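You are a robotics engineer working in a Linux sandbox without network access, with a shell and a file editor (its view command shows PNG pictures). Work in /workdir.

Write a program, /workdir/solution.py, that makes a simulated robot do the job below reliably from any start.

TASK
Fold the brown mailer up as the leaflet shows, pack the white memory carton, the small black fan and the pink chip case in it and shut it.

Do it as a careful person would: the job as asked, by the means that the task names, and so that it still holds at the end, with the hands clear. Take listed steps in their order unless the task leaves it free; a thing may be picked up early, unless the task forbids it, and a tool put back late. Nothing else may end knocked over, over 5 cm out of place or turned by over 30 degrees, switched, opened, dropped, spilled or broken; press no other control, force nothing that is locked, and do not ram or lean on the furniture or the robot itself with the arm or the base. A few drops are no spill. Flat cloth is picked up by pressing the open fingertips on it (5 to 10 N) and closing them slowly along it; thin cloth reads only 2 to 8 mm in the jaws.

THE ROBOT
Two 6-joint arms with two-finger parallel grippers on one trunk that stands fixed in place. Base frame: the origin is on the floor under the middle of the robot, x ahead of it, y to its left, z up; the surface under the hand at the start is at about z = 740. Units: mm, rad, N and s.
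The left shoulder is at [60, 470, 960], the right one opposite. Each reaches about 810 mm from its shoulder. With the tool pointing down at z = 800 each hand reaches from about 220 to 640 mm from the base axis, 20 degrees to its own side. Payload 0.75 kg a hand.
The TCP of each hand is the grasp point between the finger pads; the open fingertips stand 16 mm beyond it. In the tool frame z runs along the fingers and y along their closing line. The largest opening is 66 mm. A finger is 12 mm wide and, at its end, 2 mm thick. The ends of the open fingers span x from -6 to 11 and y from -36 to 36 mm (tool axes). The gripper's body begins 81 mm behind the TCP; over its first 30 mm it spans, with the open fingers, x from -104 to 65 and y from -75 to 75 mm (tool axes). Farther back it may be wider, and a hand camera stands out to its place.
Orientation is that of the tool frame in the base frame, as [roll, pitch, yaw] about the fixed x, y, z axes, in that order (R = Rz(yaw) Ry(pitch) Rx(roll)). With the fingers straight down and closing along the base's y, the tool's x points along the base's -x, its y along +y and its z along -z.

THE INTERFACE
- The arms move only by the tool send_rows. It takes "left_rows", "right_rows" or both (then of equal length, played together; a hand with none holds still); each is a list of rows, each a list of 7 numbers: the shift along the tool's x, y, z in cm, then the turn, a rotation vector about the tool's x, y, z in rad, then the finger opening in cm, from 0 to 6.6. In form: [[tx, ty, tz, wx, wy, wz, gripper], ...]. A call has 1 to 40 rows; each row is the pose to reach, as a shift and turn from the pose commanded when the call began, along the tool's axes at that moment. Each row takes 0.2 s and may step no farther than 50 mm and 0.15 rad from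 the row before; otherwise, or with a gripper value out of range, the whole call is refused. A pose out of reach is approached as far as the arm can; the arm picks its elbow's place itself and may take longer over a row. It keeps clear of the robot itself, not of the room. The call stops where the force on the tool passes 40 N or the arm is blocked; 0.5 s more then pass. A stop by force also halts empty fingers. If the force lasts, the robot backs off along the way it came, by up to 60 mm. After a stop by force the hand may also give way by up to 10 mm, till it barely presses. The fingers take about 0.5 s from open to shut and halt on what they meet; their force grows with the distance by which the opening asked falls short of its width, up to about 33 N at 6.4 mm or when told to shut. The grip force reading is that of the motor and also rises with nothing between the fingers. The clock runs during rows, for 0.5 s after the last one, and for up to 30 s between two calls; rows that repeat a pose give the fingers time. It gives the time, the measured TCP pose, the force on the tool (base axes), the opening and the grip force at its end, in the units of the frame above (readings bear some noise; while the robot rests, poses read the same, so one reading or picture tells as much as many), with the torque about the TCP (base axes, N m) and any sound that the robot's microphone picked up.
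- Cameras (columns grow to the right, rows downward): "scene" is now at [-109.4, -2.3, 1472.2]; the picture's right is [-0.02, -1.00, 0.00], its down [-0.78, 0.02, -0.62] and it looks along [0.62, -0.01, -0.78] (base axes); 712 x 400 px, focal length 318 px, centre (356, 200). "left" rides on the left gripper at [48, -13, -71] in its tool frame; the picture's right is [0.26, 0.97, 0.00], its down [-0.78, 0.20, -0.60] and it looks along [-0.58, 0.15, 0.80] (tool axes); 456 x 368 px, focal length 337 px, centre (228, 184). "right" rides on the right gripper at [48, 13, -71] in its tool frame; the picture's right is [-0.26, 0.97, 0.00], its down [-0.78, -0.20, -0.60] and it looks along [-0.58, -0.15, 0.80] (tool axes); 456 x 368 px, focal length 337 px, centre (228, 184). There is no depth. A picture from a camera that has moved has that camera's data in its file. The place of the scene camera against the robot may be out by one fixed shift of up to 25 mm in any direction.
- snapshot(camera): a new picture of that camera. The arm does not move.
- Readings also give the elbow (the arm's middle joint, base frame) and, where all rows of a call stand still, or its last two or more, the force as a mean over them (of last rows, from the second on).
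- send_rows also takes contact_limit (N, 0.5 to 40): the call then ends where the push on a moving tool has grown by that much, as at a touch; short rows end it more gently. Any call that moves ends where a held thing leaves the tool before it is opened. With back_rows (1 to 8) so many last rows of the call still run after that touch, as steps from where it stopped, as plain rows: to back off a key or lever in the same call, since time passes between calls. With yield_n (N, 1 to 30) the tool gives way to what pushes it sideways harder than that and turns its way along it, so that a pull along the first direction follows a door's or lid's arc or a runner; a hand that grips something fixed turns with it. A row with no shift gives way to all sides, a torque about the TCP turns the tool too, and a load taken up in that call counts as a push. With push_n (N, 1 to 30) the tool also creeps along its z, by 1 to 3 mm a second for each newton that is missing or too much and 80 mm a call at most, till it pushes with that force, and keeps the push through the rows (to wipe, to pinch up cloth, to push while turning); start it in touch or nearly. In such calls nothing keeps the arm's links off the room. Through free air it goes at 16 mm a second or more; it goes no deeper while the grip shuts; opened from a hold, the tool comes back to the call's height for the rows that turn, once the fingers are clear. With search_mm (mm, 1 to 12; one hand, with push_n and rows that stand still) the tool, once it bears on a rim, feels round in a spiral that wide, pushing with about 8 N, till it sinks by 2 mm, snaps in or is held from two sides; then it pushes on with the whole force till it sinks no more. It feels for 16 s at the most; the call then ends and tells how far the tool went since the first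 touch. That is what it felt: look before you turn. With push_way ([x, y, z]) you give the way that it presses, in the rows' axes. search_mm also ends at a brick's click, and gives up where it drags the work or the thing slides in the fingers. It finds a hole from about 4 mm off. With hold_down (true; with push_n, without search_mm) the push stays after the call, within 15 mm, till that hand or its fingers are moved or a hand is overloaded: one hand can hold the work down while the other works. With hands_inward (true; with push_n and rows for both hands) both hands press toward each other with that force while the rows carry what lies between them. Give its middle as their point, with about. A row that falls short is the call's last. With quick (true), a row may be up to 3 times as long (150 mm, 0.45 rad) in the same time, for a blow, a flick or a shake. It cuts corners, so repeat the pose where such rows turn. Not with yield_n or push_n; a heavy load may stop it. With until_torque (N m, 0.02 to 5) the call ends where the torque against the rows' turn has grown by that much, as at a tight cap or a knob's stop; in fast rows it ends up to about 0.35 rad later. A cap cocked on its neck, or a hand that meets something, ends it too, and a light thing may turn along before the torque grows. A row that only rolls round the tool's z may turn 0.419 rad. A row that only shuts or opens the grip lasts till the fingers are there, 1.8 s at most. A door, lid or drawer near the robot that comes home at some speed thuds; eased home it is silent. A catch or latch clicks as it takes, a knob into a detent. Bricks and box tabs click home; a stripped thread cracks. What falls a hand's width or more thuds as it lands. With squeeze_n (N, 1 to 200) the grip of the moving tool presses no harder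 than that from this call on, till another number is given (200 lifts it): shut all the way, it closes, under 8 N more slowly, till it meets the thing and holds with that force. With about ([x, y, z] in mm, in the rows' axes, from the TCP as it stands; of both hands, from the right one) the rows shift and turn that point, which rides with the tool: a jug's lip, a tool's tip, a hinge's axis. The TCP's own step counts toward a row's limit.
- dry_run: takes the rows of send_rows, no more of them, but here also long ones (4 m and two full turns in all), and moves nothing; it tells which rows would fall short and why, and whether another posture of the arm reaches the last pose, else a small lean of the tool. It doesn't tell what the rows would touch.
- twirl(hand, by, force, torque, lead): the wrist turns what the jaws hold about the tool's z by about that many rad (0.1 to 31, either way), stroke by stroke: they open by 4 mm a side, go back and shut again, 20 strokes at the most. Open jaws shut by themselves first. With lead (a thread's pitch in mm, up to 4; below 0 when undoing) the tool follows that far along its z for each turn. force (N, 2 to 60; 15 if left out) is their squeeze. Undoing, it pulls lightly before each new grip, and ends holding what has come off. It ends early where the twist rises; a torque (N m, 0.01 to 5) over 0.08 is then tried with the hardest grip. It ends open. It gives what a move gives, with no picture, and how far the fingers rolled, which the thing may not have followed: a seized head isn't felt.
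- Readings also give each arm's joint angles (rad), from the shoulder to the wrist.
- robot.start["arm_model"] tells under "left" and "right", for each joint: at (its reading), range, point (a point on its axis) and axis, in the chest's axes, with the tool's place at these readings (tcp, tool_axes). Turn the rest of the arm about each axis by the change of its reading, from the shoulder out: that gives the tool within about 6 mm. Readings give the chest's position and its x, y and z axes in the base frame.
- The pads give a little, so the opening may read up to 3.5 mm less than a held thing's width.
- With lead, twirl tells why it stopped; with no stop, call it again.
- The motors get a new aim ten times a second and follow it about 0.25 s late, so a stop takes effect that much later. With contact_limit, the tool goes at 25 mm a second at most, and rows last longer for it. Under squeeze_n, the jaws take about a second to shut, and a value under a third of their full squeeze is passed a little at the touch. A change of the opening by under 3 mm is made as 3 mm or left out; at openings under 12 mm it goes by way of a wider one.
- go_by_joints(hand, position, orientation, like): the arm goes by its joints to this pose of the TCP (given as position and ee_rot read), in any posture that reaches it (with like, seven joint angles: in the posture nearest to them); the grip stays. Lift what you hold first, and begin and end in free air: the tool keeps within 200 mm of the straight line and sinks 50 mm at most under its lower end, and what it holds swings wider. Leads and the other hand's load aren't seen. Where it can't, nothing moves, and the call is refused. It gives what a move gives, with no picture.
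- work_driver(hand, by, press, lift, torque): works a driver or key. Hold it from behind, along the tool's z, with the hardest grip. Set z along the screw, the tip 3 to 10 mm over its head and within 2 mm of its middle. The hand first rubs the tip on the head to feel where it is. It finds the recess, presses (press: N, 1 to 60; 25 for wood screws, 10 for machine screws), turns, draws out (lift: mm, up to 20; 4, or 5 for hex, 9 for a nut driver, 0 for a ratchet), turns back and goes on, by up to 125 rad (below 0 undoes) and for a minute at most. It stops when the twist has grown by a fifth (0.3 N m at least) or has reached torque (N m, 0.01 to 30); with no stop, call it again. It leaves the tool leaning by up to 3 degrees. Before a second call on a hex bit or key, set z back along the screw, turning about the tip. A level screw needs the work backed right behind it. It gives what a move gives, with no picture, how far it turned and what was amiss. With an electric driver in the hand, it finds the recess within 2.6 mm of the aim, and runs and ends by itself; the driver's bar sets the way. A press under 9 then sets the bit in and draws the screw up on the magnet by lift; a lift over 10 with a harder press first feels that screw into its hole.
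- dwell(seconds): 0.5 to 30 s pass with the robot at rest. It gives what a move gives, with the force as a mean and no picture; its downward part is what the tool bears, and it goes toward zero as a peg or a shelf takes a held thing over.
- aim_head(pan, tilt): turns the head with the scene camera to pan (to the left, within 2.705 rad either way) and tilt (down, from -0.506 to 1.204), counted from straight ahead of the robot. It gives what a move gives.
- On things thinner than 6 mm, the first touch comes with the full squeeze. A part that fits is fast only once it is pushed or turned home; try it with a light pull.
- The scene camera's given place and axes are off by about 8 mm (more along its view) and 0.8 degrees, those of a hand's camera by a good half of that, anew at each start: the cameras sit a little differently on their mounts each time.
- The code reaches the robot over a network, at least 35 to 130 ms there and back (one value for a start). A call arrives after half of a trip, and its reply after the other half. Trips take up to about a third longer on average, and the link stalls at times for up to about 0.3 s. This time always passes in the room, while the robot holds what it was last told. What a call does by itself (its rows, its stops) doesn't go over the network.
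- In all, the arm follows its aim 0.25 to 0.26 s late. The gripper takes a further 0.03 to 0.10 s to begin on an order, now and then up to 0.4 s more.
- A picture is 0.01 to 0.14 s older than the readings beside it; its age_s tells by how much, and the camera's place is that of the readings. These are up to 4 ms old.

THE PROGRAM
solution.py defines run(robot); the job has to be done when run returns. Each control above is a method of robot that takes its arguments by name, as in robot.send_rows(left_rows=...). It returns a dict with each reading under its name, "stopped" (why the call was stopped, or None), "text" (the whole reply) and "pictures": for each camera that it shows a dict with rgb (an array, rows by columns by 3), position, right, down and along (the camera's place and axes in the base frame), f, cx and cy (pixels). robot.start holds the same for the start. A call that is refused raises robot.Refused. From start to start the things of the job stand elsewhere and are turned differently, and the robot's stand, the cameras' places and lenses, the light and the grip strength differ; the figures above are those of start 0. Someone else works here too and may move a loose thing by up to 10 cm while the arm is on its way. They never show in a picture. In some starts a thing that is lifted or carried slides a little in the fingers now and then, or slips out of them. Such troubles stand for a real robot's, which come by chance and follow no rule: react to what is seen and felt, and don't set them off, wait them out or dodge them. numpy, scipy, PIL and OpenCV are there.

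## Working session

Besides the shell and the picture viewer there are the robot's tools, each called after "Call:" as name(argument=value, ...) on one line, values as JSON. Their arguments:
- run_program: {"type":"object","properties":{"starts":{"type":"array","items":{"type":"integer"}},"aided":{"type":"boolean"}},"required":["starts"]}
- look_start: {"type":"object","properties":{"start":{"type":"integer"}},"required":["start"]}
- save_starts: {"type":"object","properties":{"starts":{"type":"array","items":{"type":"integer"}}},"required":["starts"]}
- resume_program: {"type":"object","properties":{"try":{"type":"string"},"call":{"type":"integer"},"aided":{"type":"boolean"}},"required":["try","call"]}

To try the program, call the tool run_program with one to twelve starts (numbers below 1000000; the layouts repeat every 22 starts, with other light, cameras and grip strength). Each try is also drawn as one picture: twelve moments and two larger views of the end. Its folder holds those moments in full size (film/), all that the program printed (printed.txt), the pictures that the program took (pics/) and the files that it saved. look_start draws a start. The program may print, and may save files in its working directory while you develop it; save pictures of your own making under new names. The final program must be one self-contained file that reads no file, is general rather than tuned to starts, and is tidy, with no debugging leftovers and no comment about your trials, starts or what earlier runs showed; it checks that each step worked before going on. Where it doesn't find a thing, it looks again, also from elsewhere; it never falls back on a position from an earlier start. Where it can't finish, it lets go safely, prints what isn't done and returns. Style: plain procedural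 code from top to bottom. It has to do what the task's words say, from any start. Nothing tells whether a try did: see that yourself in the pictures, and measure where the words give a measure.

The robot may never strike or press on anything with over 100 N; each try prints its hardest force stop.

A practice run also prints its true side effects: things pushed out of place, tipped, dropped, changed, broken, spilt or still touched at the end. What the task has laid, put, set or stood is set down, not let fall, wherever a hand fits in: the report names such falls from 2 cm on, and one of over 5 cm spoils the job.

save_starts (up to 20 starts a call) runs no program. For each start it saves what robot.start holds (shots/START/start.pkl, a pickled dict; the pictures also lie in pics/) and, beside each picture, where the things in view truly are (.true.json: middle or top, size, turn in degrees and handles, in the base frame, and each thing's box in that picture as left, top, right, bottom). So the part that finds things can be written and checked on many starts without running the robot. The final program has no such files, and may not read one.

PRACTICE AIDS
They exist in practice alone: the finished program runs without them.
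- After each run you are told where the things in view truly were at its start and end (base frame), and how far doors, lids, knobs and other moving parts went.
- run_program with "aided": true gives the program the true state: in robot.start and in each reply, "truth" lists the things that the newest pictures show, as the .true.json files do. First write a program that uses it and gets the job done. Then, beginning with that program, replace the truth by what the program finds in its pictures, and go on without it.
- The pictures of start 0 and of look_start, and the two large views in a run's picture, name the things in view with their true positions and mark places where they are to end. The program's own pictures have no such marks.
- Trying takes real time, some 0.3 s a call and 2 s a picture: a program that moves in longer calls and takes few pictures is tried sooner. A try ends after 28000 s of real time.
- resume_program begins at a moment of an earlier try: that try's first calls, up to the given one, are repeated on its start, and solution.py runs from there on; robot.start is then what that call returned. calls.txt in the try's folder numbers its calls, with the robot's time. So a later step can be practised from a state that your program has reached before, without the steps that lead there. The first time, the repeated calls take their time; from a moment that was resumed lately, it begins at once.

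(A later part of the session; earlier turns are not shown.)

```bash
cd /workdir; grep -n "pack_all" runs/068_start14/out.txt | head -1; awk '/pack_all/{f=1} f' runs/068_start14/out.txt | cut -c1-150
```

```text
181:344 pack_all:3 l -54,39,19 g8.3/32 F-4,5,2  box-4,-44,32,t1
344 pack_all:3 l -54,39,19 g8.3/32 F-4,5,2  box-4,-44,32,t1
345 let_go_of_wall:1 l -1,98,19 g30.4/0 F-1,1,0  box-2,2,0,t0
346 let_go_of_wall:2 l -19,173,147 g30.4/0 F2,-9,-1  box-2,2,0,t0
351 LOOK 19 pack_all:5 t690 (354,57,27) was box-2,2,0,t0 fw=90 bw=91 lid=-15 | err   True 0s
354 ITEM 20 find_item:2 memory carton [ 513.1 -231.5  748. ] -85 1.00 err (array([0., 0., 0.]), 0)
355 pick:7 r 7,-330,81 g66.0/0 F-11,0,0  
358 pick:8e1.7 r 10,-329,65 g66.0/0 F6,-0,-3  
359 ITEM 21 pick:9 memory carton [ 513.1 -231.5  748. ] -85 1.00 err (array([0., 0., 0.]), 0)
360 pick:15e1.4 r 9,-329,33 g66.0/0 F3,-1,2  
361 pick:16e1.1 r 9,-329,12 g66.0/0 F2,-1,4  
362 pick:17 r 9,-328,11 g38.2/31 F-2,-1,5  
363 pack:6 r 7,-329,78 g38.2/31 F0,0,-5  
365 pack:8 r -14,-221,77 g38.2/31 F9,1,-3  
366 pack:10 r -2,-18,75 g38.2/30 F-14,-11,-1  
370 pack:12e1.1 r 3,-14,30 g38.2/31 F15,10,-4  
371 pack:13 r 1,-15,8 g38.2/31 F-8,-4,10  
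372 pack:14 r 1,-15,4 g45.2/0 F-2,-1,5  
373 pack:15 r 1,-15,90 g45.2/0 F-1,-1,-5  
374 PACKED m [  0.8 -16.1   3. ] -180 t0 f [ -69.3 -296.9    8. ] -108 t0 c [  86.7 -358.4    8. ] -117 t0
376 ITEM 23 find_item:2 fan [ 428.1 -239.8  748. ] -81 1.00 err (array([0., 0., 0.]), 0)
377 pick:7 r -75,-298,85 g66.0/0 F-8,-2,2  
380 pick:8e2.8 r -71,-297,66 g66.0/0 F1,1,-4  
381 ITEM 24 pick:9 fan [ 428.1 -239.8  748. ] -81 1.00 err (array([0., 0., 0.]), 0)
382 pick:15e0.6 r -70,-298,34 g66.0/0 F3,0,3  
383 pick:16e0.4 r -70,-298,13 g66.0/0 F0,-0,2  
384 pick:17 r -70,-297,13 g48.9/31 F-3,0,5  
385 pack:6 r -71,-298,81 g48.9/31 F0,-1,-6  
386 pack:8 r -17,-222,78 g48.9/31 F-5,-2,2  
387 pack:10 r -1,35,74 g48.9/31 F-12,-12,-0  
391 pack:12e1.1 r 3,38,31 g48.9/31 F14,13,-3  
392 pack:13 r 1,38,10 g48.9/30 F-11,-10,9  
393 pack:14 r 1,38,10 g54.9/0 F1,-1,0  
394 pack:15 r 2,38,89 g54.9/0 F-1,-1,-4  
395 PACKED m [  1.6 -21.9   3. ] -177 t0 f [-2.2 36.7  3. ] -89 t0 c [  93.4 -358.2    8. ] -116 t0
396 make_room:3e1.4 r 7,-53,30 g0.0/24 F0,2,4  
397 make_room:4e1.3 r 7,-53,8 g0.0/24 F1,2,2  
398 make_room:6 r 7,-52,7 g20.0/0 F-10,-7,2  box-2,0,0,t0
399 make_room:6 r 7,-49,8 g33.8/0 F-8,-5,4  box-3,-4,1,t0
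400 make_room:6 r 7,-46,8 g45.8/0 F-10,-8,3  box-5,-7,1,t0
401 make_room:7 r 4,-44,86 g37.7/0 F-1,-1,-5  box-5,-7,1,t0
403 ITEM 26 find_item:2 chip case [ 595.1 -223.3  748. ] -90 1.00 err (array([0., 0., 0.]), 0)
404 pick:7 r 82,-360,81 g65.8/0 F-18,1,0  box-5,-7,1,t0
409 pick:8e3.3 r 86,-360,64 g65.8/0 F13,-0,-4  box-5,-7,1,t0
410 ITEM 27 pick:9 chip case [ 595.1 -223.3  748. ] -90 1.00 err (array([0., 0., 0.]), 0)
413 pick:15e0.4 r 87,-360,34 g65.8/0 F11,-2,-3  box-5,-7,1,t0
414 pick:16e1.1 r 86,-358,13 g65.8/0 F4,-1,2  box-5,-7,1,t0
415 pick:17 r 86,-358,12 g40.8/31 F-2,-1,5  box-5,-7,1,t0
416 STOP pack:6 stopped in row 6 (right hand): the held thing left the tool; the commanded pose is now the []
416 pack:6 r 85,-358,75 g0.0/24 F-1,-0,-1  box-5,-7,1,t0
417 pack:17 r 85,-358,75 g66.0/0 F0,-0,1  box-5,-7,1,t0
418 lift_clear:3 r 87,-359,123 g66.0/0 F-0,0,-6  box-5,-7,1,t0
421 ITEM 28 find_item:2 chip case [ 593.1 -223.3  748. ] -90 1.00 err (array([0., 0., 0.]), 0)
422 pick:7 r 78,-358,80 g66.0/0 F-15,1,1  box-5,-7,1,t0
425 pick:8e2.9 r 84,-358,64 g66.0/0 F20,-1,-1  box-5,-7,1,t0
426 ITEM 29 pick:9 chip case [ 593.1 -223.3  748. ] -90 1.00 err (array([0., 0., 0.]), 0)
429 pick:15e0.6 r 84,-359,34 g66.0/0 F15,-1,-3  box-5,-7,1,t0
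432 pick:16e0.4 r 85,-358,12 g66.0/0 F4,-0,-1  box-5,-7,1,t0
433 pick:17 r 85,-359,12 g40.8/31 F-6,1,1  box-5,-7,1,t0
434 pack:6 r 83,-359,79 g40.8/31 F-3,1,-5  box-5,-7,1,t0
436 pack:8 r -14,-221,77 g40.8/31 F11,3,-3  box-5,-7,1,t0
437 pack:10 r -3,-46,76 g40.8/31 F-13,-8,-1  box-5,-7,1,t0
441 pack:12e0.4 r 3,-43,31 g40.8/31 F-2,-1,-4  box-5,-7,1,t0
442 pack:13 r 2,-43,6 g40.8/31 F-12,-7,5  box-5,-7,1,t0
443 pack:14 r 2,-44,4 g46.8/0 F1,1,4  box-5,-7,1,t0
444 pack:15 r 4,-44,90 g46.8/0 F-1,-0,-5  box-5,-7,1,t0
445 PACKED m [ 7.5 14.1  3. ] 175 t0 f [ 4.2 61.2  3. ] -95 t0 c [  5.8 -38.2   3. ] 179 t0
450 LOOK 31 pack_all:10 t859 (353,49,28) was box-5,-7,1,t0  | err   True 0s
451 take_wall:2 l -10,155,122 g34.1/0 F-1,8,1  
454 take_wall:3e1.9 l 0,95,74 g34.1/0 F-1,-0,-4  
455 take_wall:4 l -0,94,37 g34.1/0 F1,-3,3  
456 take_wall:5 l -0,94,37 g8.3/31 F0,1,7  box0,-2,1,t0
457 shut:2 l 70,108,37 g8.3/31 F-5,8,8  box18,28,-33,t0
458 let_go_of_wall:1 l -4,92,37 g30.4/0 F3,-3,0  box-4,-3,0,t0
459 let_go_of_wall:2 l -20,174,162 g30.4/0 F8,-5,-2  box-4,-3,0,t0
464 LOOK 32 shut:4 t883 (356,82,-5) was box-4,-3,0,t0  | err   True 0s
465 fold_wing:10 r 107,-101,236 g65.8/0 F-10,-8,-1  
468 fold_wing:11e2.6 r 95,-45,197 g65.8/0 F3,4,-3  
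469 fold_wing:12 r 95,-45,198 g1.8/31 F-1,1,-0  
470 fold_wing:14 r 65,-46,202 g1.8/31 F9,9,3 lid=-3 
471 fold_wing:16 l 97,194,121 g0.0/21 F-8,-1,3  
475 fold_wing:17e0.8 l 85,121,131 g0.0/21 F2,0,-5  
476 fold_wing:18 l 47,54,129 g0.0/22 F-8,4,2 Lw=162 box-1,-3,1,t0
477 fold_wing:19w l 48,53,129 g0.0/22 F-4,3,2  box0,-3,0,t0
478 fold_wing:20 l -10,168,136 g0.0/22 F7,-1,-6 Lw=97 box0,-3,0,t0
482 LOOK 33 fold_wing:21 t921 (356,79,-5) was box0,-3,0,t0 lid=-4 Lw=97 | err   True 0s
483 shut:6 r 65,-46,202 g65.5/0 F2,2,0 lid=-8 
484 shut:7 r 69,-100,256 g65.5/0 F7,9,-0  
488 LOOK 34 shut:8 t926 (356,79,-5) was  lid=-8 | err   True 0s
489 fold_wing:10 l 85,99,243 g66.0/0 F-10,2,-1  
494 fold_wing:11e3.2 l 79,44,199 g66.0/0 F8,-2,-2  
495 fold_wing:12 l 79,44,199 g1.8/32 F6,-1,0  
496 fold_wing:14 l 65,45,201 g1.8/31 F9,-4,5 lid=-4 
497 fold_wing:16 r 99,-196,122 g0.0/24 F2,1,3  
501 fold_wing:17e2.1 r 85,-121,129 g0.0/24 F-1,-2,-6  
502 fold_wing:18 r 48,-55,131 g0.0/24 F-8,-8,3 Rw=164 box-2,2,-1,t0
503 fold_wing:19w r 50,-54,130 g0.0/24 F-4,-4,3  box-1,2,0,t0
504 fold_wing:20 r -9,-169,136 g0.0/24 F4,5,-5 Rw=99 box-1,2,0,t0
508 LOOK 35 fold_wing:21 t967 (355,81,-5) was box-1,2,0,t0 lid=-4 Rw=99 | err   True 0s
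509 fold_tuck:4 l 65,45,200 g49.9/0 F2,-1,0 lid=-8 
511 fold_tuck:5e1.3 l 77,29,199 g49.9/0 F1,-1,-2  
512 fold_tuck:6 l 77,29,200 g1.8/30 F-2,2,0  
513 fold_tuck:8 l 67,29,200 g1.8/31 F14,-10,4 lid=-5 
514 fold_tuck:9 l 111,57,199 g1.8/31 F-15,9,-0 lid=-11 tk=7 box33,22,5,t0
518 LOOK 36 fold_tuck:10 t977 (390,100,0) was box-18,0,0,t0 lid=-11 | err   True 0s
519 hold_wall:3 r -2,-136,93 g55.6/0 F1,2,3  
524 hold_wall:4e1.2 r -0,-90,76 g55.6/0 F3,4,-5  box3,3,-1,t0
525 hold_wall:5 r 1,-91,71 g55.6/1 F-4,-6,14  box3,3,-1,t0
526 fold_tuck:12 l 82,30,171 g1.8/31 F-4,8,8 lid=-22 tk=107 box3,3,-1,t0
527 fold_tuck:13 l -21,33,162 g1.8/31 F-0,-1,7 lid=31 tk=55 box3,3,-1,t0
528 fold_tuck:14 l -22,33,158 g40.0/1 F0,-2,4 lid=23 box3,3,-1,t0
529 fold_tuck:15 l -66,29,165 g39.8/0 F2,-8,-7 lid=6 box3,3,-1,t0
530 fold_tuck:16 l -66,30,239 g39.8/0 F1,-1,-5  box3,3,-1,t0
534 LOOK 37 fold_tuck:17 t1005 (393,103,-1) was box3,3,-1,t0 lid=6 tk=55 bw=90 | err   True 0s
535 shut_lid:12 l 46,38,227 g53.8/0 F-9,10,-3  
539 shut_lid:13e1.7 l 49,34,202 g53.8/0 F4,-4,-1  
540 shut_lid:14 l -22,33,85 g54.3/2 F3,-7,1 lid=68 tk=110 
541 shut_lid:15 l -27,34,83 g53.8/0 F-6,6,3 tk=103 
542 shut_lid:16 l -31,35,87 g66.0/1 F-4,6,1  
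543 shut_lid:17 l -34,35,73 g65.5/0 F0,4,23 lid=82 tk=97 
544 shut_lid:18 l -39,35,132 g65.8/0 F-1,1,-4  
545 shut_lid:19 r -0,-198,134 g55.6/0 F7,5,-5  
550 LOOK 38 shut_lid:20 t1033 (394,104,-1) was  lid=81 tk=97 bw=90 | err   True 0s
550 GIVEUP the lid is not shut ['do_job', 'shut', 'require']
550 END t 1033.1 Rf=90 fw=89 Ro=90 Rt=83 Ri=97 Rb=90 bw=90 Lf=90 Lo=90 Rw=98 Li=97 Lt=82 Lb=90 Lw=97 lid=81 tk=97
```

View /workdir/runs/068_start14/film.png

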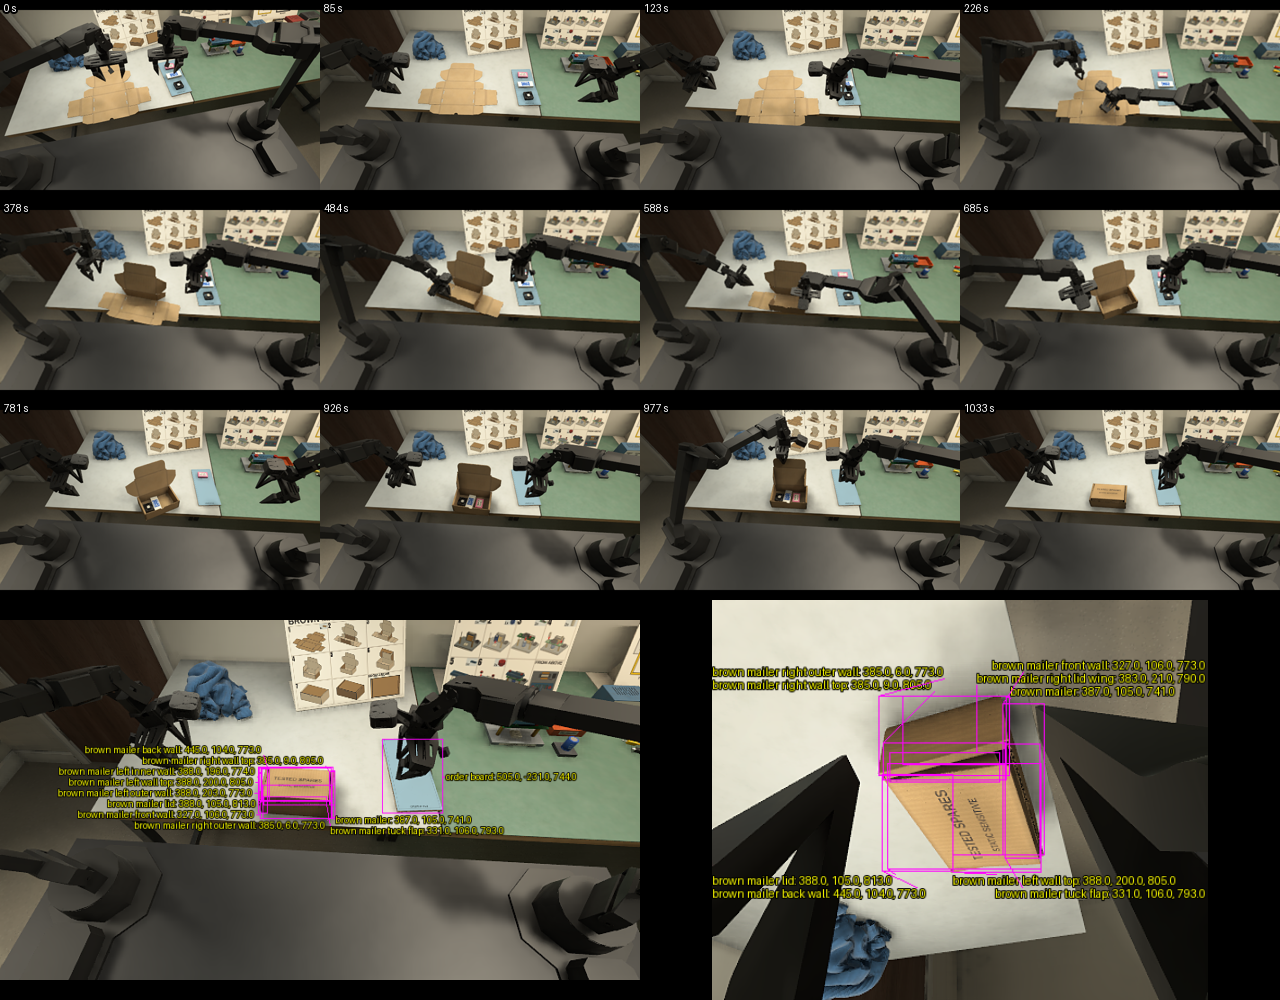

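```bash
cd /workdir; for s in 0 12 6; do echo == $s; grep -E "PACKED|make_room:[67]|shut_lid:1[4-7]|STOP" runs/068_start$s/out.txt | cut -c1-130; done
```

```text
== 0
331 PACKED m [  0.8 -18.3   3. ] -180 t0 f [-150.5 -143.3    8. ] -109 t0 c [   2.4 -208.9    8. ] -118 t0
356 PACKED m [  2.5 -24.6   3. ] -177 t0 f [-0.8 34.9  3. ] 1 t0 c [   7.4 -210.6    8. ] -117 t0
364 make_room:6 r 6,-51,7 g20.0/0 F-8,-7,3  box-2,2,1,t0
365 make_room:6 r 7,-48,7 g33.9/0 F-9,-7,3  box-3,-2,2,t0
366 make_room:6 r 6,-46,8 g45.8/0 F-9,-7,3  box-3,-5,2,t0
367 make_room:7 r 6,-43,86 g37.8/0 F3,2,-4  box-3,-5,2,t0
393 PACKED m [ 6.4 13.6  3. ] 173 t0 f [ 6.5 59.3  3. ] -7 t0 c [  3.2 -39.5   3. ] 177 t0
483 shut_lid:14 l -22,32,84 g54.5/2 F3,-5,0 lid=68 tk=113 
484 shut_lid:15 l -27,32,83 g54.1/1 F-8,6,3 tk=103 
485 shut_lid:16 l -31,35,88 g66.0/0 F-5,6,2  
486 shut_lid:17 l -34,35,73 g65.3/0 F-1,3,23 lid=83 tk=95 Rw=102 
== 12
318 PACKED m [ -3.5 -12.9   3. ] 180 t0 f [ -81.7 -313.3    8. ] 136 t0 c [-205.3 -426.6    8. ] 127 t0
342 PACKED m [  0.2 -24.6   3. ] -177 t0 f [-1.7 37.6  3. ] -179 t0 c [-188.5 -436.6    8. ] 129 t0
348 make_room:6 r 6,-52,7 g20.1/0 F-11,-8,2  box-1,3,-2,t0
349 make_room:6 r 7,-48,8 g33.8/0 F-11,-7,4  box-4,-3,0,t0
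350 make_room:6 r 7,-46,8 g45.9/0 F-9,-6,3  box-5,-4,1,t0
351 make_room:7 r 5,-44,85 g37.8/0 F-2,-2,-5  box-5,-4,1,t0
377 PACKED m [ 5.1 15.4  3. ] 178 t0 f [ 4.  62.9  3. ] 178 t0 c [  2.  -37.7   3. ] 179 t0
470 shut_lid:14 l -24,35,85 g54.6/1 F3,-5,1 lid=69 tk=108 
471 shut_lid:15 l -27,35,83 g53.9/0 F-4,4,4 tk=102 
472 shut_lid:16 l -31,36,87 g66.0/0 F-5,7,0  
473 shut_lid:17 l -35,36,74 g65.4/0 F-1,4,22 Rw=100 lid=82 tk=96 
== 6
350 PACKED m [  3.7 -17.4   3. ] -179 t0 f [-176.6 -279.9    8. ] -107 t0 c [ -20.8 -339.2    8. ] -116 t0
372 PACKED m [  5.6 -22.8   3. ] -177 t0 f [-1.3 36.2  3. ] 1 t0 c [ -19.9 -339.6    8. ] -116 t0
377 make_room:6 r 6,-51,8 g20.0/0 F-7,-6,3  
378 make_room:6 r 6,-48,8 g34.0/0 F-9,-7,3  box-4,-3,1,t0
379 make_room:6 r 6,-44,8 g45.9/0 F-10,-8,2  box-5,-5,2,t0
380 make_room:7 r 4,-43,87 g37.7/0 F-0,0,-6  box-5,-5,2,t0
407 PACKED m [10.  13.9  3. ] 177 t0 f [ 3.4 59.8  3. ] -4 t0 c [  7.7 -39.7   3. ] 178 t0
502 shut_lid:14 l -23,36,81 g54.4/1 F3,-5,-2 lid=70 tk=102 box3,-1,-2,t0
503 shut_lid:15 l -27,36,82 g54.0/0 F-5,6,5  box3,-1,-2,t0
504 shut_lid:16 l -32,37,87 g65.9/0 F-4,6,3  box3,-1,-2,t0
505 shut_lid:17 l -34,36,73 g65.1/0 F0,4,24 lid=82 tk=97 box3,-1,-2,t0
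```

```bash
cd /workdir; awk '/raise_back/{f=1} f' runs/068_start3/out.txt | cut -c1-140
```

```text
168 STOP raise_back:3 stopped in row 15 (right hand): the force on the tool passed its limit at 45 N (the readin []
168 raise_back:3 l 117,77,119 g2.2/23 F13,-4,3 bw=70 Rb=-2 Lw=10 lid=-2 tk=-40 box6,-8,-8,t3
169 raise_back:4 l 55,80,148 g2.6/23 F22,13,-0 bw=96 Rt=5 lid=-22 box-9,-4,-4,t8
170 raise_back:5 r -61,-176,150 g65.6/0 F3,8,-3 bw=66 Lw=-8 lid=5 tk=-32 box-50,-52,6,t10
171 raise_back:6 l 17,49,140 g2.2/23 F9,-4,1 lid=14 box-64,-52,7,t8
176 LOOK 10 raise_back:7 t348 (297,112,-1) was box-64,-52,7,t8 bw=67 lid=14 | err box0,0,0,t8  True 0s
177 overfold_back:2 l 10,60,128 g2.2/22 F12,-0,1 fw=26 bw=128 Rb=-7 Lw=1 lid=-38 tk=-41 box-4,-34,1,t7
178 overfold_back:4 l 0,57,124 g2.2/23 F13,1,0 fw=29 bw=132 box-5,-38,1,t7
179 overfold_back:5w l -1,57,125 g2.2/23 F10,1,-1  box-5,-38,1,t7
180 overfold_back:4 l -6,57,117 g2.2/23 F13,1,-0 bw=137 box-6,-38,1,t7
181 overfold_back:5w l -8,57,117 g2.2/24 F10,1,0 Lb=-5 box-6,-38,1,t7
182 overfold_back:4 l -13,59,109 g2.6/23 F12,1,2 fw=32 tk=-46 box-8,-38,2,t5
183 overfold_back:5w l -14,59,109 g2.6/23 F12,1,0  box-8,-39,2,t5
184 overfold_back:8w l -15,59,109 g2.6/23 F10,3,1  box-8,-39,2,t5
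185 overfold_back:9 l 66,50,157 g1.9/23 F-7,5,-1 bw=81 Rb=-1 Lb=-1 Lw=-2 lid=-13 tk=-38 box2,-45,1,t12
186 overfold_back:10 l 67,49,157 g65.9/0 F-1,2,1 Rt=1 tk=-25 box-9,-56,1,t0
187 overfold_back:11 l 12,208,174 g65.9/0 F7,-5,-1  box-9,-56,1,t0
188 park:3 l -61,236,229 g65.9/0 F5,-2,2 Rf=6 box-9,-56,1,t0
193 LOOK 11 overfold_back:12 t394 (287,56,0) was box-9,-56,1,t0 bw=79 lid=-11 Lb=-1 Rb=-1 | err   True 0s
194 hold_down:6 l 32,202,64 g0.0/18 F1,-1,4  
197 hold_down:6e0.4 l 35,200,14 g0.0/19 F4,-4,-4 fw=27 
198 hold_down:6 l 33,201,5 g0.0/18 F-7,9,21 bw=78 box2,-2,0,t0
199 hold_down:6 r 32,-203,64 g0.0/18 F2,2,3  box2,-2,0,t0
204 hold_down:6e1.0 r 36,-199,14 g0.0/18 F4,3,-4  box2,-2,0,t0
205 hold_down:6 r 35,-200,11 g0.0/18 F-4,-8,26 Ro=-0 Ri=5 box2,-2,0,t0
206 drag:13 l 237,265,5 g0.0/18 F-13,1,18 Ri=1 box116,77,-21,t0
207 drag:14 l 220,272,68 g0.0/18 F7,-3,-5  box115,77,-21,t0
208 park:3 l -145,193,219 g0.0/18 F7,1,-0 bw=69 box-6,-19,2,t0
212 LOOK 12 drag:16 t428 (402,133,-21) was box-6,-19,2,t0  | err   True 0s
213 hold_down:6 l 28,201,62 g0.0/18 F-5,0,2  
216 hold_down:6e0.7 l 35,200,14 g0.0/18 F5,-1,-5  
217 hold_down:6 l 29,200,5 g0.0/18 F-11,-1,22  
218 hold_down:6 r 36,-204,63 g0.0/18 F1,2,3  
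223 hold_down:6e0.9 r 36,-200,14 g0.0/18 F2,7,-5  
224 hold_down:6 r 35,-207,5 g0.0/18 F-4,-14,22  
225 drag:13 l 47,221,5 g0.0/18 F-11,-3,16  box11,22,-3,t0
226 drag:14 l 29,220,68 g0.0/18 F8,1,-5  box10,22,-3,t0
231 LOOK 13 drag:16 t455 (418,150,-24) was box3,3,-1,t0  | err   True 0s
232 take_front:7 l -146,57,88 g43.5/0 F-0,0,2  
233 STOP take_front:8 stopped in row 6 (left hand): the force on the tool passed its limit at 45 N (the readings []
237 take_front:8e2.4 l -107,55,13 g43.7/0 F-10,6,11  
238 take_front:9 l -104,54,14 g12.6/24 F-6,2,9 fw=21 
239 take_front:10 l -103,55,40 g3.5/24 F6,-3,-4 fw=44 box-13,-1,0,t3
240 take_front:12 l -48,56,48 g3.4/23 F-6,1,7 fw=96 box5,0,-1,t0
241 take_front:13 l -60,56,48 g2.7/23 F8,-1,-0 fw=85 box3,1,0,t0
242 take_front:14 l -59,54,47 g2.9/23 F1,-1,12  box3,1,0,t0
243 fold_sides:1 l -68,34,47 g2.9/23 F7,4,7  box-2,-15,3,t0
247 LOOK 14 fold_sides:2 t477 (411,137,-21) was box5,9,1,t0 fw=85 | err   True 0s
248 fold_front_ear:5 r -88,-178,69 g0.0/18 F0,2,3  
253 fold_front_ear:6e11.2 r -83,-138,20 g0.0/19 F2,8,-4  
254 fold_front_ear:7 r -35,-70,16 g0.0/18 F-1,-12,3 Rf=145 
255 fold_front_ear:8w r -35,-69,15 g0.0/18 F-1,-6,2  box-2,-2,1,t0
256 fold_front_ear:9 r 9,-155,49 g0.0/18 F3,10,-5 Rf=87 box-2,-2,1,t0
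257 fold_back_ear:14 r 56,-221,50 g0.0/18 F3,7,-5  box-2,-2,1,t0
258 STOP fold_back_ear:15 stopped in row 8 (right hand): the force on the tool passed its limit at 40 N (the reading []
260 fold_back_ear:15e1.6 r 119,-123,18 g0.0/0 F-3,-8,5  box0,0,2,t0
261 fold_back_ear:16 r 35,-61,20 g0.0/0 F-3,-9,3 bw=72 Rb=154 box-4,-1,0,t0
262 fold_back_ear:17w r 37,-60,20 g0.0/0 F-2,-6,3  box-3,-2,0,t0
263 fold_back_ear:18 r 13,-212,103 g0.0/0 F2,7,-4 Rf=72 Rb=92 box-4,-4,-1,t0
264 park:3 r 31,-242,228 g0.0/0 F-1,0,-4 lid=-11 box-4,-4,-1,t0
268 LOOK 15 fold_side:3 t531 (406,135,-22) was box-4,-4,-1,t0 Rf=72 Rb=92 | err   True 0s
269 raise_side:11 r 15,-246,94 g65.8/0 F2,1,2  
270 raise_side:14 l -63,60,71 g2.6/23 F-1,-0,-5 fw=82 box-3,1,0,t10
273 raise_side:15e1.8 r 16,-187,35 g65.8/0 F-0,0,-4  box-3,2,0,t10
274 raise_side:16 l -63,58,47 g2.6/23 F-4,8,24 fw=91 Ro=7 Rt=7 Ri=6 box-5,4,0,t0
275 raise_side:17 r 15,-68,115 g65.8/0 F-3,-11,0 Rf=75 Rt=34 box-1,4,1,t0
276 raise_side:18w r 15,-67,115 g65.8/0 F-3,-8,1  box-1,4,1,t0
277 raise_side:19 r 16,-257,158 g65.8/0 F2,8,-3 Ri=-1 box-1,4,1,t0
278 fold_side:8 l -102,-30,46 g2.6/24 F7,0,-1 fw=86 box-23,-55,23,t0
282 LOOK 16 fold_side:9 t560 (363,93,1) was box8,1,1,t0 Ro=4 | err   True 0s
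282 GIVEUP the right flap does not come up ['do_job', 'fold_sides', 'fold_side', 'require']
282 END t 559.9 fw=86 Ro=4 Rf=75 bw=71 Rt=34 Lf=-0 Lo=0 Rb=92 Ri=-1 Lb=-1 Lt=1 Li=1 Lw=-0 lid=-11 Rw=0 tk=-25
```

```bash
cd /workdir; head -48 runs/068_start9/out.txt | cut -c1-140
```

```text
33 CAL t 82.4 [300.4 276.4] 1.9 G (array([ 5.4, -1.6]), np.float64(-1.1)) [ 0.4 -0.1  0.3 -0.2 -2.3 -3.9] [-0.9 -0.2 -0.1  1.3  0.7 -2.4]
39 LOOK 1 do_job:4 t94 (300,276,2) was   | err   True 0s
40 hold_down:6 l 31,124,63 g0.0/26 F-4,2,2  
42 hold_down:6e1.3 l 34,122,11 g0.0/26 F0,-1,-4  
43 hold_down:6 l 33,123,2 g0.0/25 F-3,0,19  
44 hold_down:6 r 34,-129,56 g0.0/26 F-5,-11,3  
49 hold_down:6e3.7 r 34,-122,12 g0.0/26 F2,8,-5  
50 hold_down:6 r 35,-125,7 g0.0/26 F-7,-16,20  
51 drag:13 l 47,46,2 g0.0/25 F-7,15,23  box4,-69,-5,t0
52 drag:14 l 46,47,68 g0.0/26 F-1,-0,-5  box3,-73,-5,t0
57 LOOK 2 drag:16 t123 (306,203,-3) was box1,3,0,t0  | err   True 0s
58 hold_down:6 r 14,-34,56 g66.0/0 F-4,-12,3  
63 hold_down:6e1.3 r 16,-31,16 g66.0/0 F4,9,-5  box1,2,0,t0
64 hold_down:6 r 14,-35,7 g65.8/0 F-5,-19,22  box1,3,0,t0
65 crack_lid:3 l 192,106,57 g65.8/0 F-8,3,2  box1,4,0,t0
69 crack_lid:3e0.9 l 198,105,10 g65.8/0 F8,-3,-4  box1,4,0,t0
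70 crack_lid:3 l 198,106,1 g65.5/0 F-1,0,8  box1,4,0,t0
71 crack_lid:4 l 197,106,1 g65.8/0 F6,-2,-4  box1,4,0,t0
72 crack_lid:5 l 199,107,3 g12.0/0 F8,-2,-3  box1,4,0,t0
73 crack_lid:7 l 153,109,100 g12.0/0 F10,-2,-2  box2,5,0,t0
74 crack_lid:10 l 151,109,130 g12.0/0 F0,0,-5  box2,5,0,t0
78 LOOK 3 crack_lid:11 t168 (308,208,-3) was box2,5,0,t0 lid=-0 bw=0 | err   True 0s
79 take_lid:9 r -16,-117,80 g66.0/0 F4,11,-3  
80 take_lid:12 l -74,346,241 g65.5/0 F-3,-4,-3  
85 LOOK 4 take_lid:13 t178 (307,207,-3) was  lid=-0 bw=0 | err   True 0s
86 hold_down:6 r 13,-37,58 g66.0/0 F-3,-12,2  
90 hold_down:6e0.8 r 15,-29,16 g66.0/0 F-1,-3,-3  box1,3,0,t0
91 hold_down:6 r 15,-33,8 g66.0/0 F-7,-19,22  box2,4,0,t0
92 crack_lid:3 l 191,106,57 g65.5/0 F-8,2,2  box2,4,0,t0
97 crack_lid:3e0.5 l 197,105,10 g65.5/0 F5,-3,-2  box2,4,0,t0
98 crack_lid:3 l 195,105,1 g65.1/0 F-2,-1,9  box2,5,0,t0
99 crack_lid:4 l 194,105,2 g65.5/0 F8,-2,-4  box2,5,0,t0
100 STOP crack_lid:5 stopped in row 1 (right hand): the force on the tool passed its limit at 40 N (the reading []
100 crack_lid:5 l 200,112,7 g42.1/1 F-0,2,-0  box0,5,1,t0
101 crack_lid:10 l 203,110,47 g22.3/0 F-1,1,-4  box-2,5,1,t0
106 LOOK 5 crack_lid:11 t214 (305,212,-2) was box-2,5,1,t0 lid=0 bw=-0 | err   True 0s
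107 take_lid:9 r -13,-111,95 g66.0/0 F2,6,-4  
108 take_lid:12 l -65,347,241 g66.0/0 F-3,-4,-3  
114 LOOK 6 take_lid:13 t225 (305,212,-2) was  lid=0 bw=-0 | err   True 0s
115 hold_down:6 l 30,124,62 g0.0/26 F-5,2,2  
119 hold_down:6e0.7 l 35,122,12 g0.0/26 F-0,-0,-4  
120 hold_down:6 l 35,124,2 g0.0/26 F-4,3,24  
121 hold_down:6 r 33,-128,56 g0.0/25 F-4,-11,1  
126 hold_down:6e1.9 r 35,-120,14 g0.0/25 F1,1,-5  
127 hold_down:6 r 35,-123,6 g0.0/25 F-3,-7,18  
128 drag:13 l 39,111,2 g0.0/26 F-7,11,17  box2,-12,-1,t0
129 drag:14 l 39,112,71 g0.0/26 F0,1,-5  box1,-14,-1,t0
134 LOOK 7 drag:16 t253 (306,198,-3) was box1,-2,0,t0  | err   True 0s
```

```bash
cd /workdir; grep -E "PACKED|make_room|pack:1[2-5]" runs/068_start14/../067_start14/out.txt | cut -c1-130; for s in 14 0 3 12 6; do echo == $s; grep -E "crack_lid:(3 |4|5|7|11)" runs/068_start$s/out.txt | grep -v ",5[0-9] g" | cut -c1-100; done; echo == 9;  grep -E "crack_lid:(3 |4|5|7)|STOP" runs/068_start9/out.txt | grep -v ",5[0-9] g" | tail -12| cut -c1-100
```

```text
307 pack:12e1.4 r 4,-43,31 g38.2/31 F5,2,-5  
308 pack:13 r 4,-43,9 g38.2/30 F-2,0,7  
309 pack:14 r 3,-44,6 g46.3/0 F-3,-2,4  box-3,-3,2,t0
310 pack:15 r 2,-45,91 g46.3/0 F-1,-0,-5  box-3,-3,2,t0
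311 PACKED m [  4.1 -44.4   3. ] 180 t0 f [-124.  -285.9    8. ] -118 t0 c [  19.  -373.6    8. ] -127 t0
331 pack:12e4.8 r 5,39,35 g48.9/31 F12,8,-3  box-3,-3,2,t0
332 pack:13 r 3,37,10 g48.9/31 F-4,-1,8  box-3,-3,2,t0
333 pack:14 r 3,36,7 g56.9/0 F-1,-0,3  box-5,1,0,t0
334 pack:15 r 3,36,92 g56.9/0 F-2,-1,-4  box-5,1,0,t0
335 PACKED m [  5.1 -45.1   3. ] -179 t0 f [ 4.4 36.   3. ] -90 t0 c [  34.1 -376.7    8. ] -125 t0
337 make_room:3e1.3 r 4,-6,31 g0.0/24 F4,3,2  box-5,1,0,t0
340 make_room:4e2.7 r 1,-5,6 g0.0/24 F-12,-7,2  box-5,1,0,t0
341 make_room:6 r 2,-4,7 g20.0/0 F-12,-6,2  box-5,1,0,t0
342 make_room:6 r 2,-4,7 g34.1/0 F-7,-4,1  box-4,1,0,t0
343 make_room:6 r 2,-4,7 g48.1/0 F-7,-5,1  box-4,1,0,t0
344 make_room:7 r 2,-4,87 g40.0/0 F-2,-2,-6  box-4,1,0,t0
367 pack:12e0.4 r 3,-6,32 g40.8/31 F3,2,-5  box-4,1,0,t0
368 pack:13 r 2,-4,10 g40.8/31 F-10,-6,8  box-4,1,0,t0
369 pack:14 r 2,-5,10 g48.9/0 F2,2,-0  box-4,1,0,t0
370 pack:15 r 1,-5,90 g48.9/0 F-1,-0,-4  box-4,1,0,t0
371 PACKED m [  6.6 -62.    3. ] -172 t0 f [ 6.7 51.4  3. ] -93 t0 c [ 6.8 -6.   3. ] -179 t0
== 14
73 crack_lid:3 l 198,105,1 g65.8/0 F-7,3,4  box1,4,0,t0
74 crack_lid:4 l 198,106,1 g65.8/0 F5,-2,-4  box1,4,0,t0
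75 crack_lid:5 l 199,106,4 g12.7/0 F7,-3,-4  box2,4,0,t0
76 crack_lid:7 l 154,108,102 g12.7/0 F14,-4,-1  box2,5,0,t0
81 LOOK 3 crack_lid:11 t169 (340,167,4) was box2,5,0,t0 lid=-0 bw=0 | err   True 0s
122 crack_lid:3 l 198,106,1 g65.8/0 F1,-2,8  box1,3,0,t0
123 crack_lid:4 l 198,106,1 g65.8/0 F6,-3,-5  box1,3,0,t0
124 crack_lid:5 l 209,115,8 g20.3/8 F15,1,-2  box-1,3,1,t0
125 crack_lid:7 l 154,109,101 g12.7/0 F13,-4,-2 lid=10 box-3,4,2,t0
130 LOOK 6 crack_lid:11 t254 (332,163,8) was box-2,4,2,t0 lid=10 bw=-0 | err   True 0s
== 0
74 crack_lid:3 l 197,103,2 g65.3/0 F-7,2,9  box3,4,0,t0
75 crack_lid:4 l 196,103,2 g65.8/0 F3,-3,-4  box3,4,0,t0
76 crack_lid:5 l 208,115,8 g24.5/9 F16,2,-2  box-1,6,1,t0
77 crack_lid:7 l 152,107,100 g13.3/0 F13,-3,-1 lid=12 box-4,7,2,t0
82 LOOK 3 crack_lid:11 t179 (305,176,-3) was box-4,7,2,t0 lid=12 bw=0 | err   True 0s
== 3
73 crack_lid:3 l 198,104,3 g65.3/0 F-5,2,8  box1,3,0,t0
74 crack_lid:4 l 198,105,3 g65.8/0 F1,-1,-3  box1,3,0,t0
75 crack_lid:5 l 211,116,9 g15.4/6 F10,4,-4  box-1,4,1,t0
76 crack_lid:7 l 154,108,100 g12.8/0 F13,-4,-1  box-2,4,2,t0
81 LOOK 3 crack_lid:11 t174 (310,165,-1) was box-2,4,2,t0 lid=0 bw=0 | err   True 0s
102 crack_lid:3 l 199,104,3 g64.6/0 F-0,2,10  box2,3,0,t0
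103 crack_lid:4 l 198,104,3 g65.4/0 F3,-2,-4  box2,3,0,t0
104 crack_lid:5 l 208,113,8 g26.4/8 F12,0,-2 lid=3 box0,4,0,t0
105 crack_lid:7 l 154,112,100 g13.1/2 F15,-3,-2 bw=30 Lw=10 lid=22 box-3,5,2,t0
110 LOOK 5 crack_lid:11 t233 (308,170,0) was box-2,5,1,t0 lid=4 bw=10 | err   True 0s
== 12
71 crack_lid:3 l 198,106,1 g65.7/0 F-5,3,6  box2,4,0,t0
72 crack_lid:4 l 199,106,1 g65.7/0 F3,-1,-6  box2,4,0,t0
73 crack_lid:5 l 210,113,7 g27.0/8 F11,1,-1  box1,4,0,t0
74 crack_lid:7 l 154,109,101 g13.0/0 F11,-4,-2 lid=10 box0,5,1,t0
79 LOOK 3 crack_lid:11 t172 (297,113,6) was box0,5,1,t0 lid=10 bw=0 | err   True 0s
== 6
73 crack_lid:3 l 199,103,3 g65.9/0 F1,0,3  
74 crack_lid:4 l 198,104,4 g65.9/0 F8,-4,-5  
75 crack_lid:5 l 199,103,5 g14.8/0 F8,-4,-3  box1,2,0,t0
76 crack_lid:7 l 152,107,101 g14.8/0 F13,-4,-2  box1,2,0,t0
81 LOOK 3 crack_lid:11 t169 (307,155,-2) was box1,2,0,t0 lid=-0 bw=0 | err   True 0s
102 crack_lid:3 l 196,107,2 g65.5/0 F-4,1,9  box1,2,0,t0
103 crack_lid:4 l 195,107,2 g65.9/0 F-0,1,-4  box1,2,0,t0
104 crack_lid:5 l 207,118,9 g19.2/8 F16,1,-4  box-1,3,1,t0
105 crack_lid:7 l 152,108,100 g12.6/0 F13,-4,-2 lid=11 box-2,3,1,t0
110 LOOK 5 crack_lid:11 t226 (305,158,-1) was box-2,3,1,t0 lid=11 bw=0 | err   True 0s
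== 9
147 crack_lid:3 l 198,105,1 g65.8/0 F-3,1,5  box1,4,0,t0
148 crack_lid:4 l 197,105,2 g66.0/0 F4,-2,-3  box1,4,0,t0
149 crack_lid:5 l 204,106,10 g13.1/0 F6,-1,-2  box-2,5,1,t0
150 crack_lid:7 l 153,108,102 g13.1/0 F12,-2,-2  box-2,5,1,t0
175 crack_lid:3 l 199,106,1 g65.8/0 F-1,1,7  box1,3,0,t0
176 crack_lid:4 l 198,106,1 g66.0/0 F2,-1,-5  box1,3,0,t0
177 crack_lid:5 l 199,108,3 g12.2/0 F-0,-1,-4  box1,3,0,t0
178 crack_lid:7 l 153,109,99 g12.2/0 F11,-3,-2  box1,3,0,t0
202 crack_lid:3 l 197,106,1 g65.8/0 F-7,3,6  box1,4,0,t0
203 crack_lid:4 l 196,107,1 g66.0/0 F9,-3,-5  box1,4,0,t0
204 crack_lid:5 l 200,107,8 g15.0/0 F7,-3,-1  box-2,4,1,t0
205 crack_lid:7 l 152,109,100 g12.0/0 F11,-3,-2  box-1,5,1,t0
```

```bash
cd /workdir; for s in 3 0; do echo == $s; awk '/stand_lid_up/{f=1} f{print} /overfold_back:2/{exit}' runs/068_start$s/out.txt | cut -c1-120; done; for s in 14 12 6; do grep -E "raise_back|hold_down:6 r -[12]" runs/068_start$s/out.txt | cut -c1-110; done
```

```text
== 3
111 stand_lid_up:9 l 198,106,75 g49.8/0 F-12,5,1 Lw=1 
115 stand_lid_up:10e1.9 l 203,107,18 g49.8/0 F6,-2,-4  
116 stand_lid_up:11 l 97,116,97 g50.2/1 F9,-3,-1 bw=53 Lw=3 lid=20 
117 stand_lid_up:13 l 134,67,97 g51.0/3 F-1,14,3 bw=50 Lw=12 lid=23 box18,-8,-12,t1
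118 stand_lid_up:14 l 140,71,100 g3.0/23 F7,12,7 Lw=16 lid=36 tk=-36 box18,-9,-13,t1
119 take_lid:9 r -12,-116,77 g65.8/0 F5,9,-3 Lw=13 box4,-30,-13,t1
120 fold_walls:2 l 217,7,93 g2.9/23 F-12,8,1 bw=43 lid=40 box74,-42,-26,t0
124 LOOK 6 fold_walls:3 t259 (383,128,-26) was box-5,-35,-11,t0 bw=43 lid=40 | err   True 0s
125 hold_down:6 r -79,-57,58 g0.0/19 F1,-9,3  
130 hold_down:6e4.8 r -81,-55,11 g0.0/18 F0,-2,-5  box1,2,0,t0
131 hold_down:6 r -81,-58,6 g0.0/18 F0,-3,20  box1,2,0,t0
132 crease_front:7 l 34,60,239 g2.2/23 F20,-0,-1 fw=50 Ro=15 Rf=21 bw=38 Lw=8 lid=-11 box-17,-11,-6,t53
133 crease_front:8w l 33,59,240 g2.1/23 F17,1,-1  box-18,-11,-6,t53
134 crease_front:9 r -111,-95,69 g0.0/18 F-1,10,-3 fw=30 Ro=3 Rf=9 bw=32 Lw=3 lid=1 tk=-33 box-37,-22,-3,t47
135 crease_front:10 l 120,52,93 g2.9/23 F2,1,7 fw=21 bw=27 Lw=9 lid=56 box-12,-30,-8,t5
136 park:3 r 53,-237,221 g0.0/18 F1,8,-0 Rb=2 box-13,-31,-8,t4
139 LOOK 7 crease_front:11 t290 (358,106,-34) was box-13,-31,-8,t4 fw=21 bw=26 lid=57 | err box0,0,0,t4  True 0s
140 hold_down:6 r -79,-57,56 g0.0/17 F1,-9,4  box0,0,0,t4
141 STOP hold_down:6 None ["ar as the arm can: row 3 (row 3: the arm would meet the robot's body; short by 4.0 mm and 0.
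145 hold_down:6e2.0 r -78,-51,15 g0.0/18 F4,-8,8 fw=15 box0,0,0,t4
146 STOP hold_down:6 None ["ar as the arm can: row 1 (row 1: the arm would meet the robot's body; short by 9.0 mm and 0.
146 hold_down:6 r -78,-51,15 g0.0/18 F5,-7,8  box0,0,0,t4
147 crease_front:7 l 33,48,231 g2.2/23 F21,-5,-6 fw=42 Ro=9 bw=34 Lw=0 lid=-3 box-25,-33,0,t48
148 crease_front:8w l 33,48,233 g2.2/23 F15,-4,-7 Rf=12 box-26,-32,0,t49
149 crease_front:9 r -113,-86,102 g0.0/18 F-3,7,-3 fw=28 Ro=3 Rf=9 bw=26 Lw=-3 lid=6 box-32,-33,3,t48
150 crease_front:10 l 118,52,90 g2.9/23 F10,0,4 fw=23 Lw=4 lid=56 tk=-30 box-6,-44,-3,t3
155 LOOK 8 crease_front:11 t319 (328,73,-37) was box-6,-44,-3,t3 fw=23 bw=28 lid=56 | err box0,0,0,t3  True 0s
156 fold_walls:5 l 37,238,88 g2.9/24 F11,1,-0 bw=29 box-17,90,29,t2
160 LOOK 9 fold_walls:6 t324 (367,155,-8) was box0,-5,0,t2 bw=29 lid=54 | err box0,0,0,t2  True 0s
161 hold_down:6 r -19,-49,55 g65.6/0 F-3,-10,2  box0,1,0,t2
166 hold_down:6e1.9 r -20,-45,13 g65.6/0 F0,-1,-4 lid=52 box2,3,0,t2
167 hold_down:6 r -19,-50,7 g65.6/0 F-2,-5,22 bw=33 box2,2,-1,t2
168 STOP raise_back:3 stopped in row 15 (right hand): the force on the tool passed its limit at 45 N (the readin []
168 raise_back:3 l 117,77,119 g2.2/23 F13,-4,3 bw=70 Rb=-2 Lw=10 lid=-2 tk=-40 box6,-8,-8,t3
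169 raise_back:4 l 55,80,148 g2.6/23 F22,13,-0 bw=96 Rt=5 lid=-22 box-9,-4,-4,t8
170 raise_back:5 r -61,-176,150 g65.6/0 F3,8,-3 bw=66 Lw=-8 lid=5 tk=-32 box-50,-52,6,t10
171 raise_back:6 l 17,49,140 g2.2/23 F9,-4,1 lid=14 box-64,-52,7,t8
176 LOOK 10 raise_back:7 t348 (297,112,-1) was box-64,-52,7,t8 bw=67 lid=14 | err box0,0,0,t8  True 0s
177 overfold_back:2 l 10,60,128 g2.2/22 F12,-0,1 fw=26 bw=128 Rb=-7 Lw=1 lid=-38 tk=-41 box-4,-34,1,t7
== 0
83 stand_lid_up:9 l 200,106,71 g50.3/0 F-12,4,1  
87 stand_lid_up:10e1.3 l 203,106,13 g50.3/0 F-2,0,-3  
88 stand_lid_up:11 l 100,116,94 g50.6/1 F11,-1,-3 bw=11 lid=76 Lw=9 
89 stand_lid_up:13 l 123,51,93 g50.4/1 F-7,4,0 bw=8 lid=70 Lw=1 
90 stand_lid_up:14 l 124,51,94 g1.8/33 F-7,5,0 lid=81 
91 take_lid:9 r -12,-117,75 g66.0/0 F4,10,-2  
92 fold_walls:2 l 219,29,92 g1.9/33 F-12,6,0  box87,5,-11,t0
96 LOOK 4 fold_walls:3 t205 (392,175,-14) was box-4,-2,1,t0 bw=6 lid=82 | err   True 0s
97 hold_down:6 r -80,-57,57 g0.0/23 F-1,-13,3  
102 hold_down:6e3.0 r -80,-53,12 g0.0/22 F2,11,-5  box2,1,-1,t0
103 hold_down:6 r -81,-55,10 g0.0/23 F-2,-12,22  box2,1,-1,t0
104 crease_front:7 l 37,54,243 g2.1/33 F15,-2,-0 fw=58 Ro=3 lid=20 box-28,3,0,t59
105 crease_front:8w l 36,54,244 g2.2/33 F11,1,-2  box-29,3,0,t59
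106 crease_front:9 r -110,-95,65 g0.0/23 F1,12,-4 bw=1 fw=33 Ro=-0 lid=30 box-55,-2,0,t51
107 crease_front:10 l 119,50,87 g1.9/32 F4,-0,5 lid=87 box-5,-1,0,t0
111 LOOK 5 crease_front:11 t235 (386,175,-14) was box-6,-1,0,t0 fw=32 bw=0 lid=88 | err   True 0s
112 fold_walls:5 l 103,59,88 g1.8/32 F12,-4,-1  box-14,-5,6,t0
116 LOOK 6 fold_walls:6 t238 (371,175,-8) was box3,-1,0,t0 bw=2 lid=88 | err   True 0s
117 hold_down:6 r -21,-51,56 g66.0/0 F-3,-13,2  
122 hold_down:6e1.2 r -20,-45,14 g66.0/0 F-0,-0,-4  
123 hold_down:6 r -21,-49,10 g65.9/0 F-5,-18,26  
124 raise_back:3 l 63,53,143 g2.8/33 F19,-1,-2 bw=106 lid=-32 box-1,2,0,t0
125 raise_back:4 l 45,53,142 g2.8/33 F16,-1,2 bw=115 lid=-35 Rw=-7 box-1,2,1,t0
126 raise_back:5 r -70,-170,131 g66.0/0 F3,9,-3 bw=109 Rw=-2 box-20,-3,0,t0
127 raise_back:6 l 17,48,138 g1.9/33 F5,-3,10 bw=123 lid=-41 box-20,-2,0,t0
131 LOOK 7 raise_back:7 t260 (351,176,-8) was box-20,-2,0,t0 bw=123 lid=-41 | err   True 0s
132 overfold_back:2 l 4,50,128 g2.3/33 F8,-4,9 bw=138 Lb=-3 box-2,0,0,t0
166 hold_down:6 r -21,-50,56 g65.8/0 F-3,-11,3  
172 hold_down:6 r -21,-52,6 g65.8/0 F-3,-11,27 bw=4 
173 raise_back:3 l 65,53,144 g2.9/31 F19,-3,-2 bw=104 lid=-30 
174 raise_back:4 l 45,54,143 g2.9/31 F19,-2,5 bw=112 Rw=-11 
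175 raise_back:5 r -70,-171,133 g65.8/0 F2,10,-3 bw=109 Rw=-1 lid=-33 box-18,-3,0,t0
176 raise_back:6 l 18,49,137 g1.8/31 F6,-3,11 bw=125 lid=-43 box-18,-3,0,t0
180 LOOK 10 raise_back:7 t336 (352,160,-9) was box-18,-3,0,t0 bw=125 lid=-43 | err   True 0s
112 hold_down:6 r -24,-53,57 g65.7/0 F-3,-12,2  
118 hold_down:6 r -21,-49,9 g65.7/0 F-6,-18,28 bw=4 box2,2,0,t0
119 raise_back:3 l 64,52,142 g3.1/28 F19,-3,-2 bw=107 lid=-33 tk=-2 box1,3,0,t0
120 raise_back:4 l 47,52,141 g2.8/28 F18,-2,4 bw=115 Rw=-10 box1,3,0,t0
121 raise_back:5 r -70,-170,130 g65.7/0 F3,10,-3 bw=110 Rw=-1 box-17,-1,1,t0
122 raise_back:6 l 21,48,137 g1.9/28 F7,-1,11 bw=122 lid=-40 box-17,-1,1,t0
126 LOOK 7 raise_back:7 t251 (351,151,-7) was box-17,-1,1,t0 bw=122 lid=-40 | err   True 0s
144 hold_down:6 r -21,-51,56 g65.9/0 F-4,-13,3  
150 hold_down:6 r -21,-52,5 g65.9/0 F-5,-17,25  
151 raise_back:3 l 63,50,143 g3.0/31 F19,-5,-1 bw=107 lid=-33 
152 raise_back:4 l 45,50,142 g3.0/31 F18,-6,6 bw=114 Rw=-14 
153 raise_back:5 r -70,-170,133 g65.9/0 F3,9,-3 lid=-36 Rw=-1 box-14,0,-1,t0
154 raise_back:6 l 17,48,132 g1.9/31 F5,-2,10 bw=131 lid=-50 box-14,0,-1,t0
158 LOOK 9 raise_back:7 t303 (357,162,-9) was box-14,0,-1,t0 bw=131 lid=-50 | err   True 0s
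```

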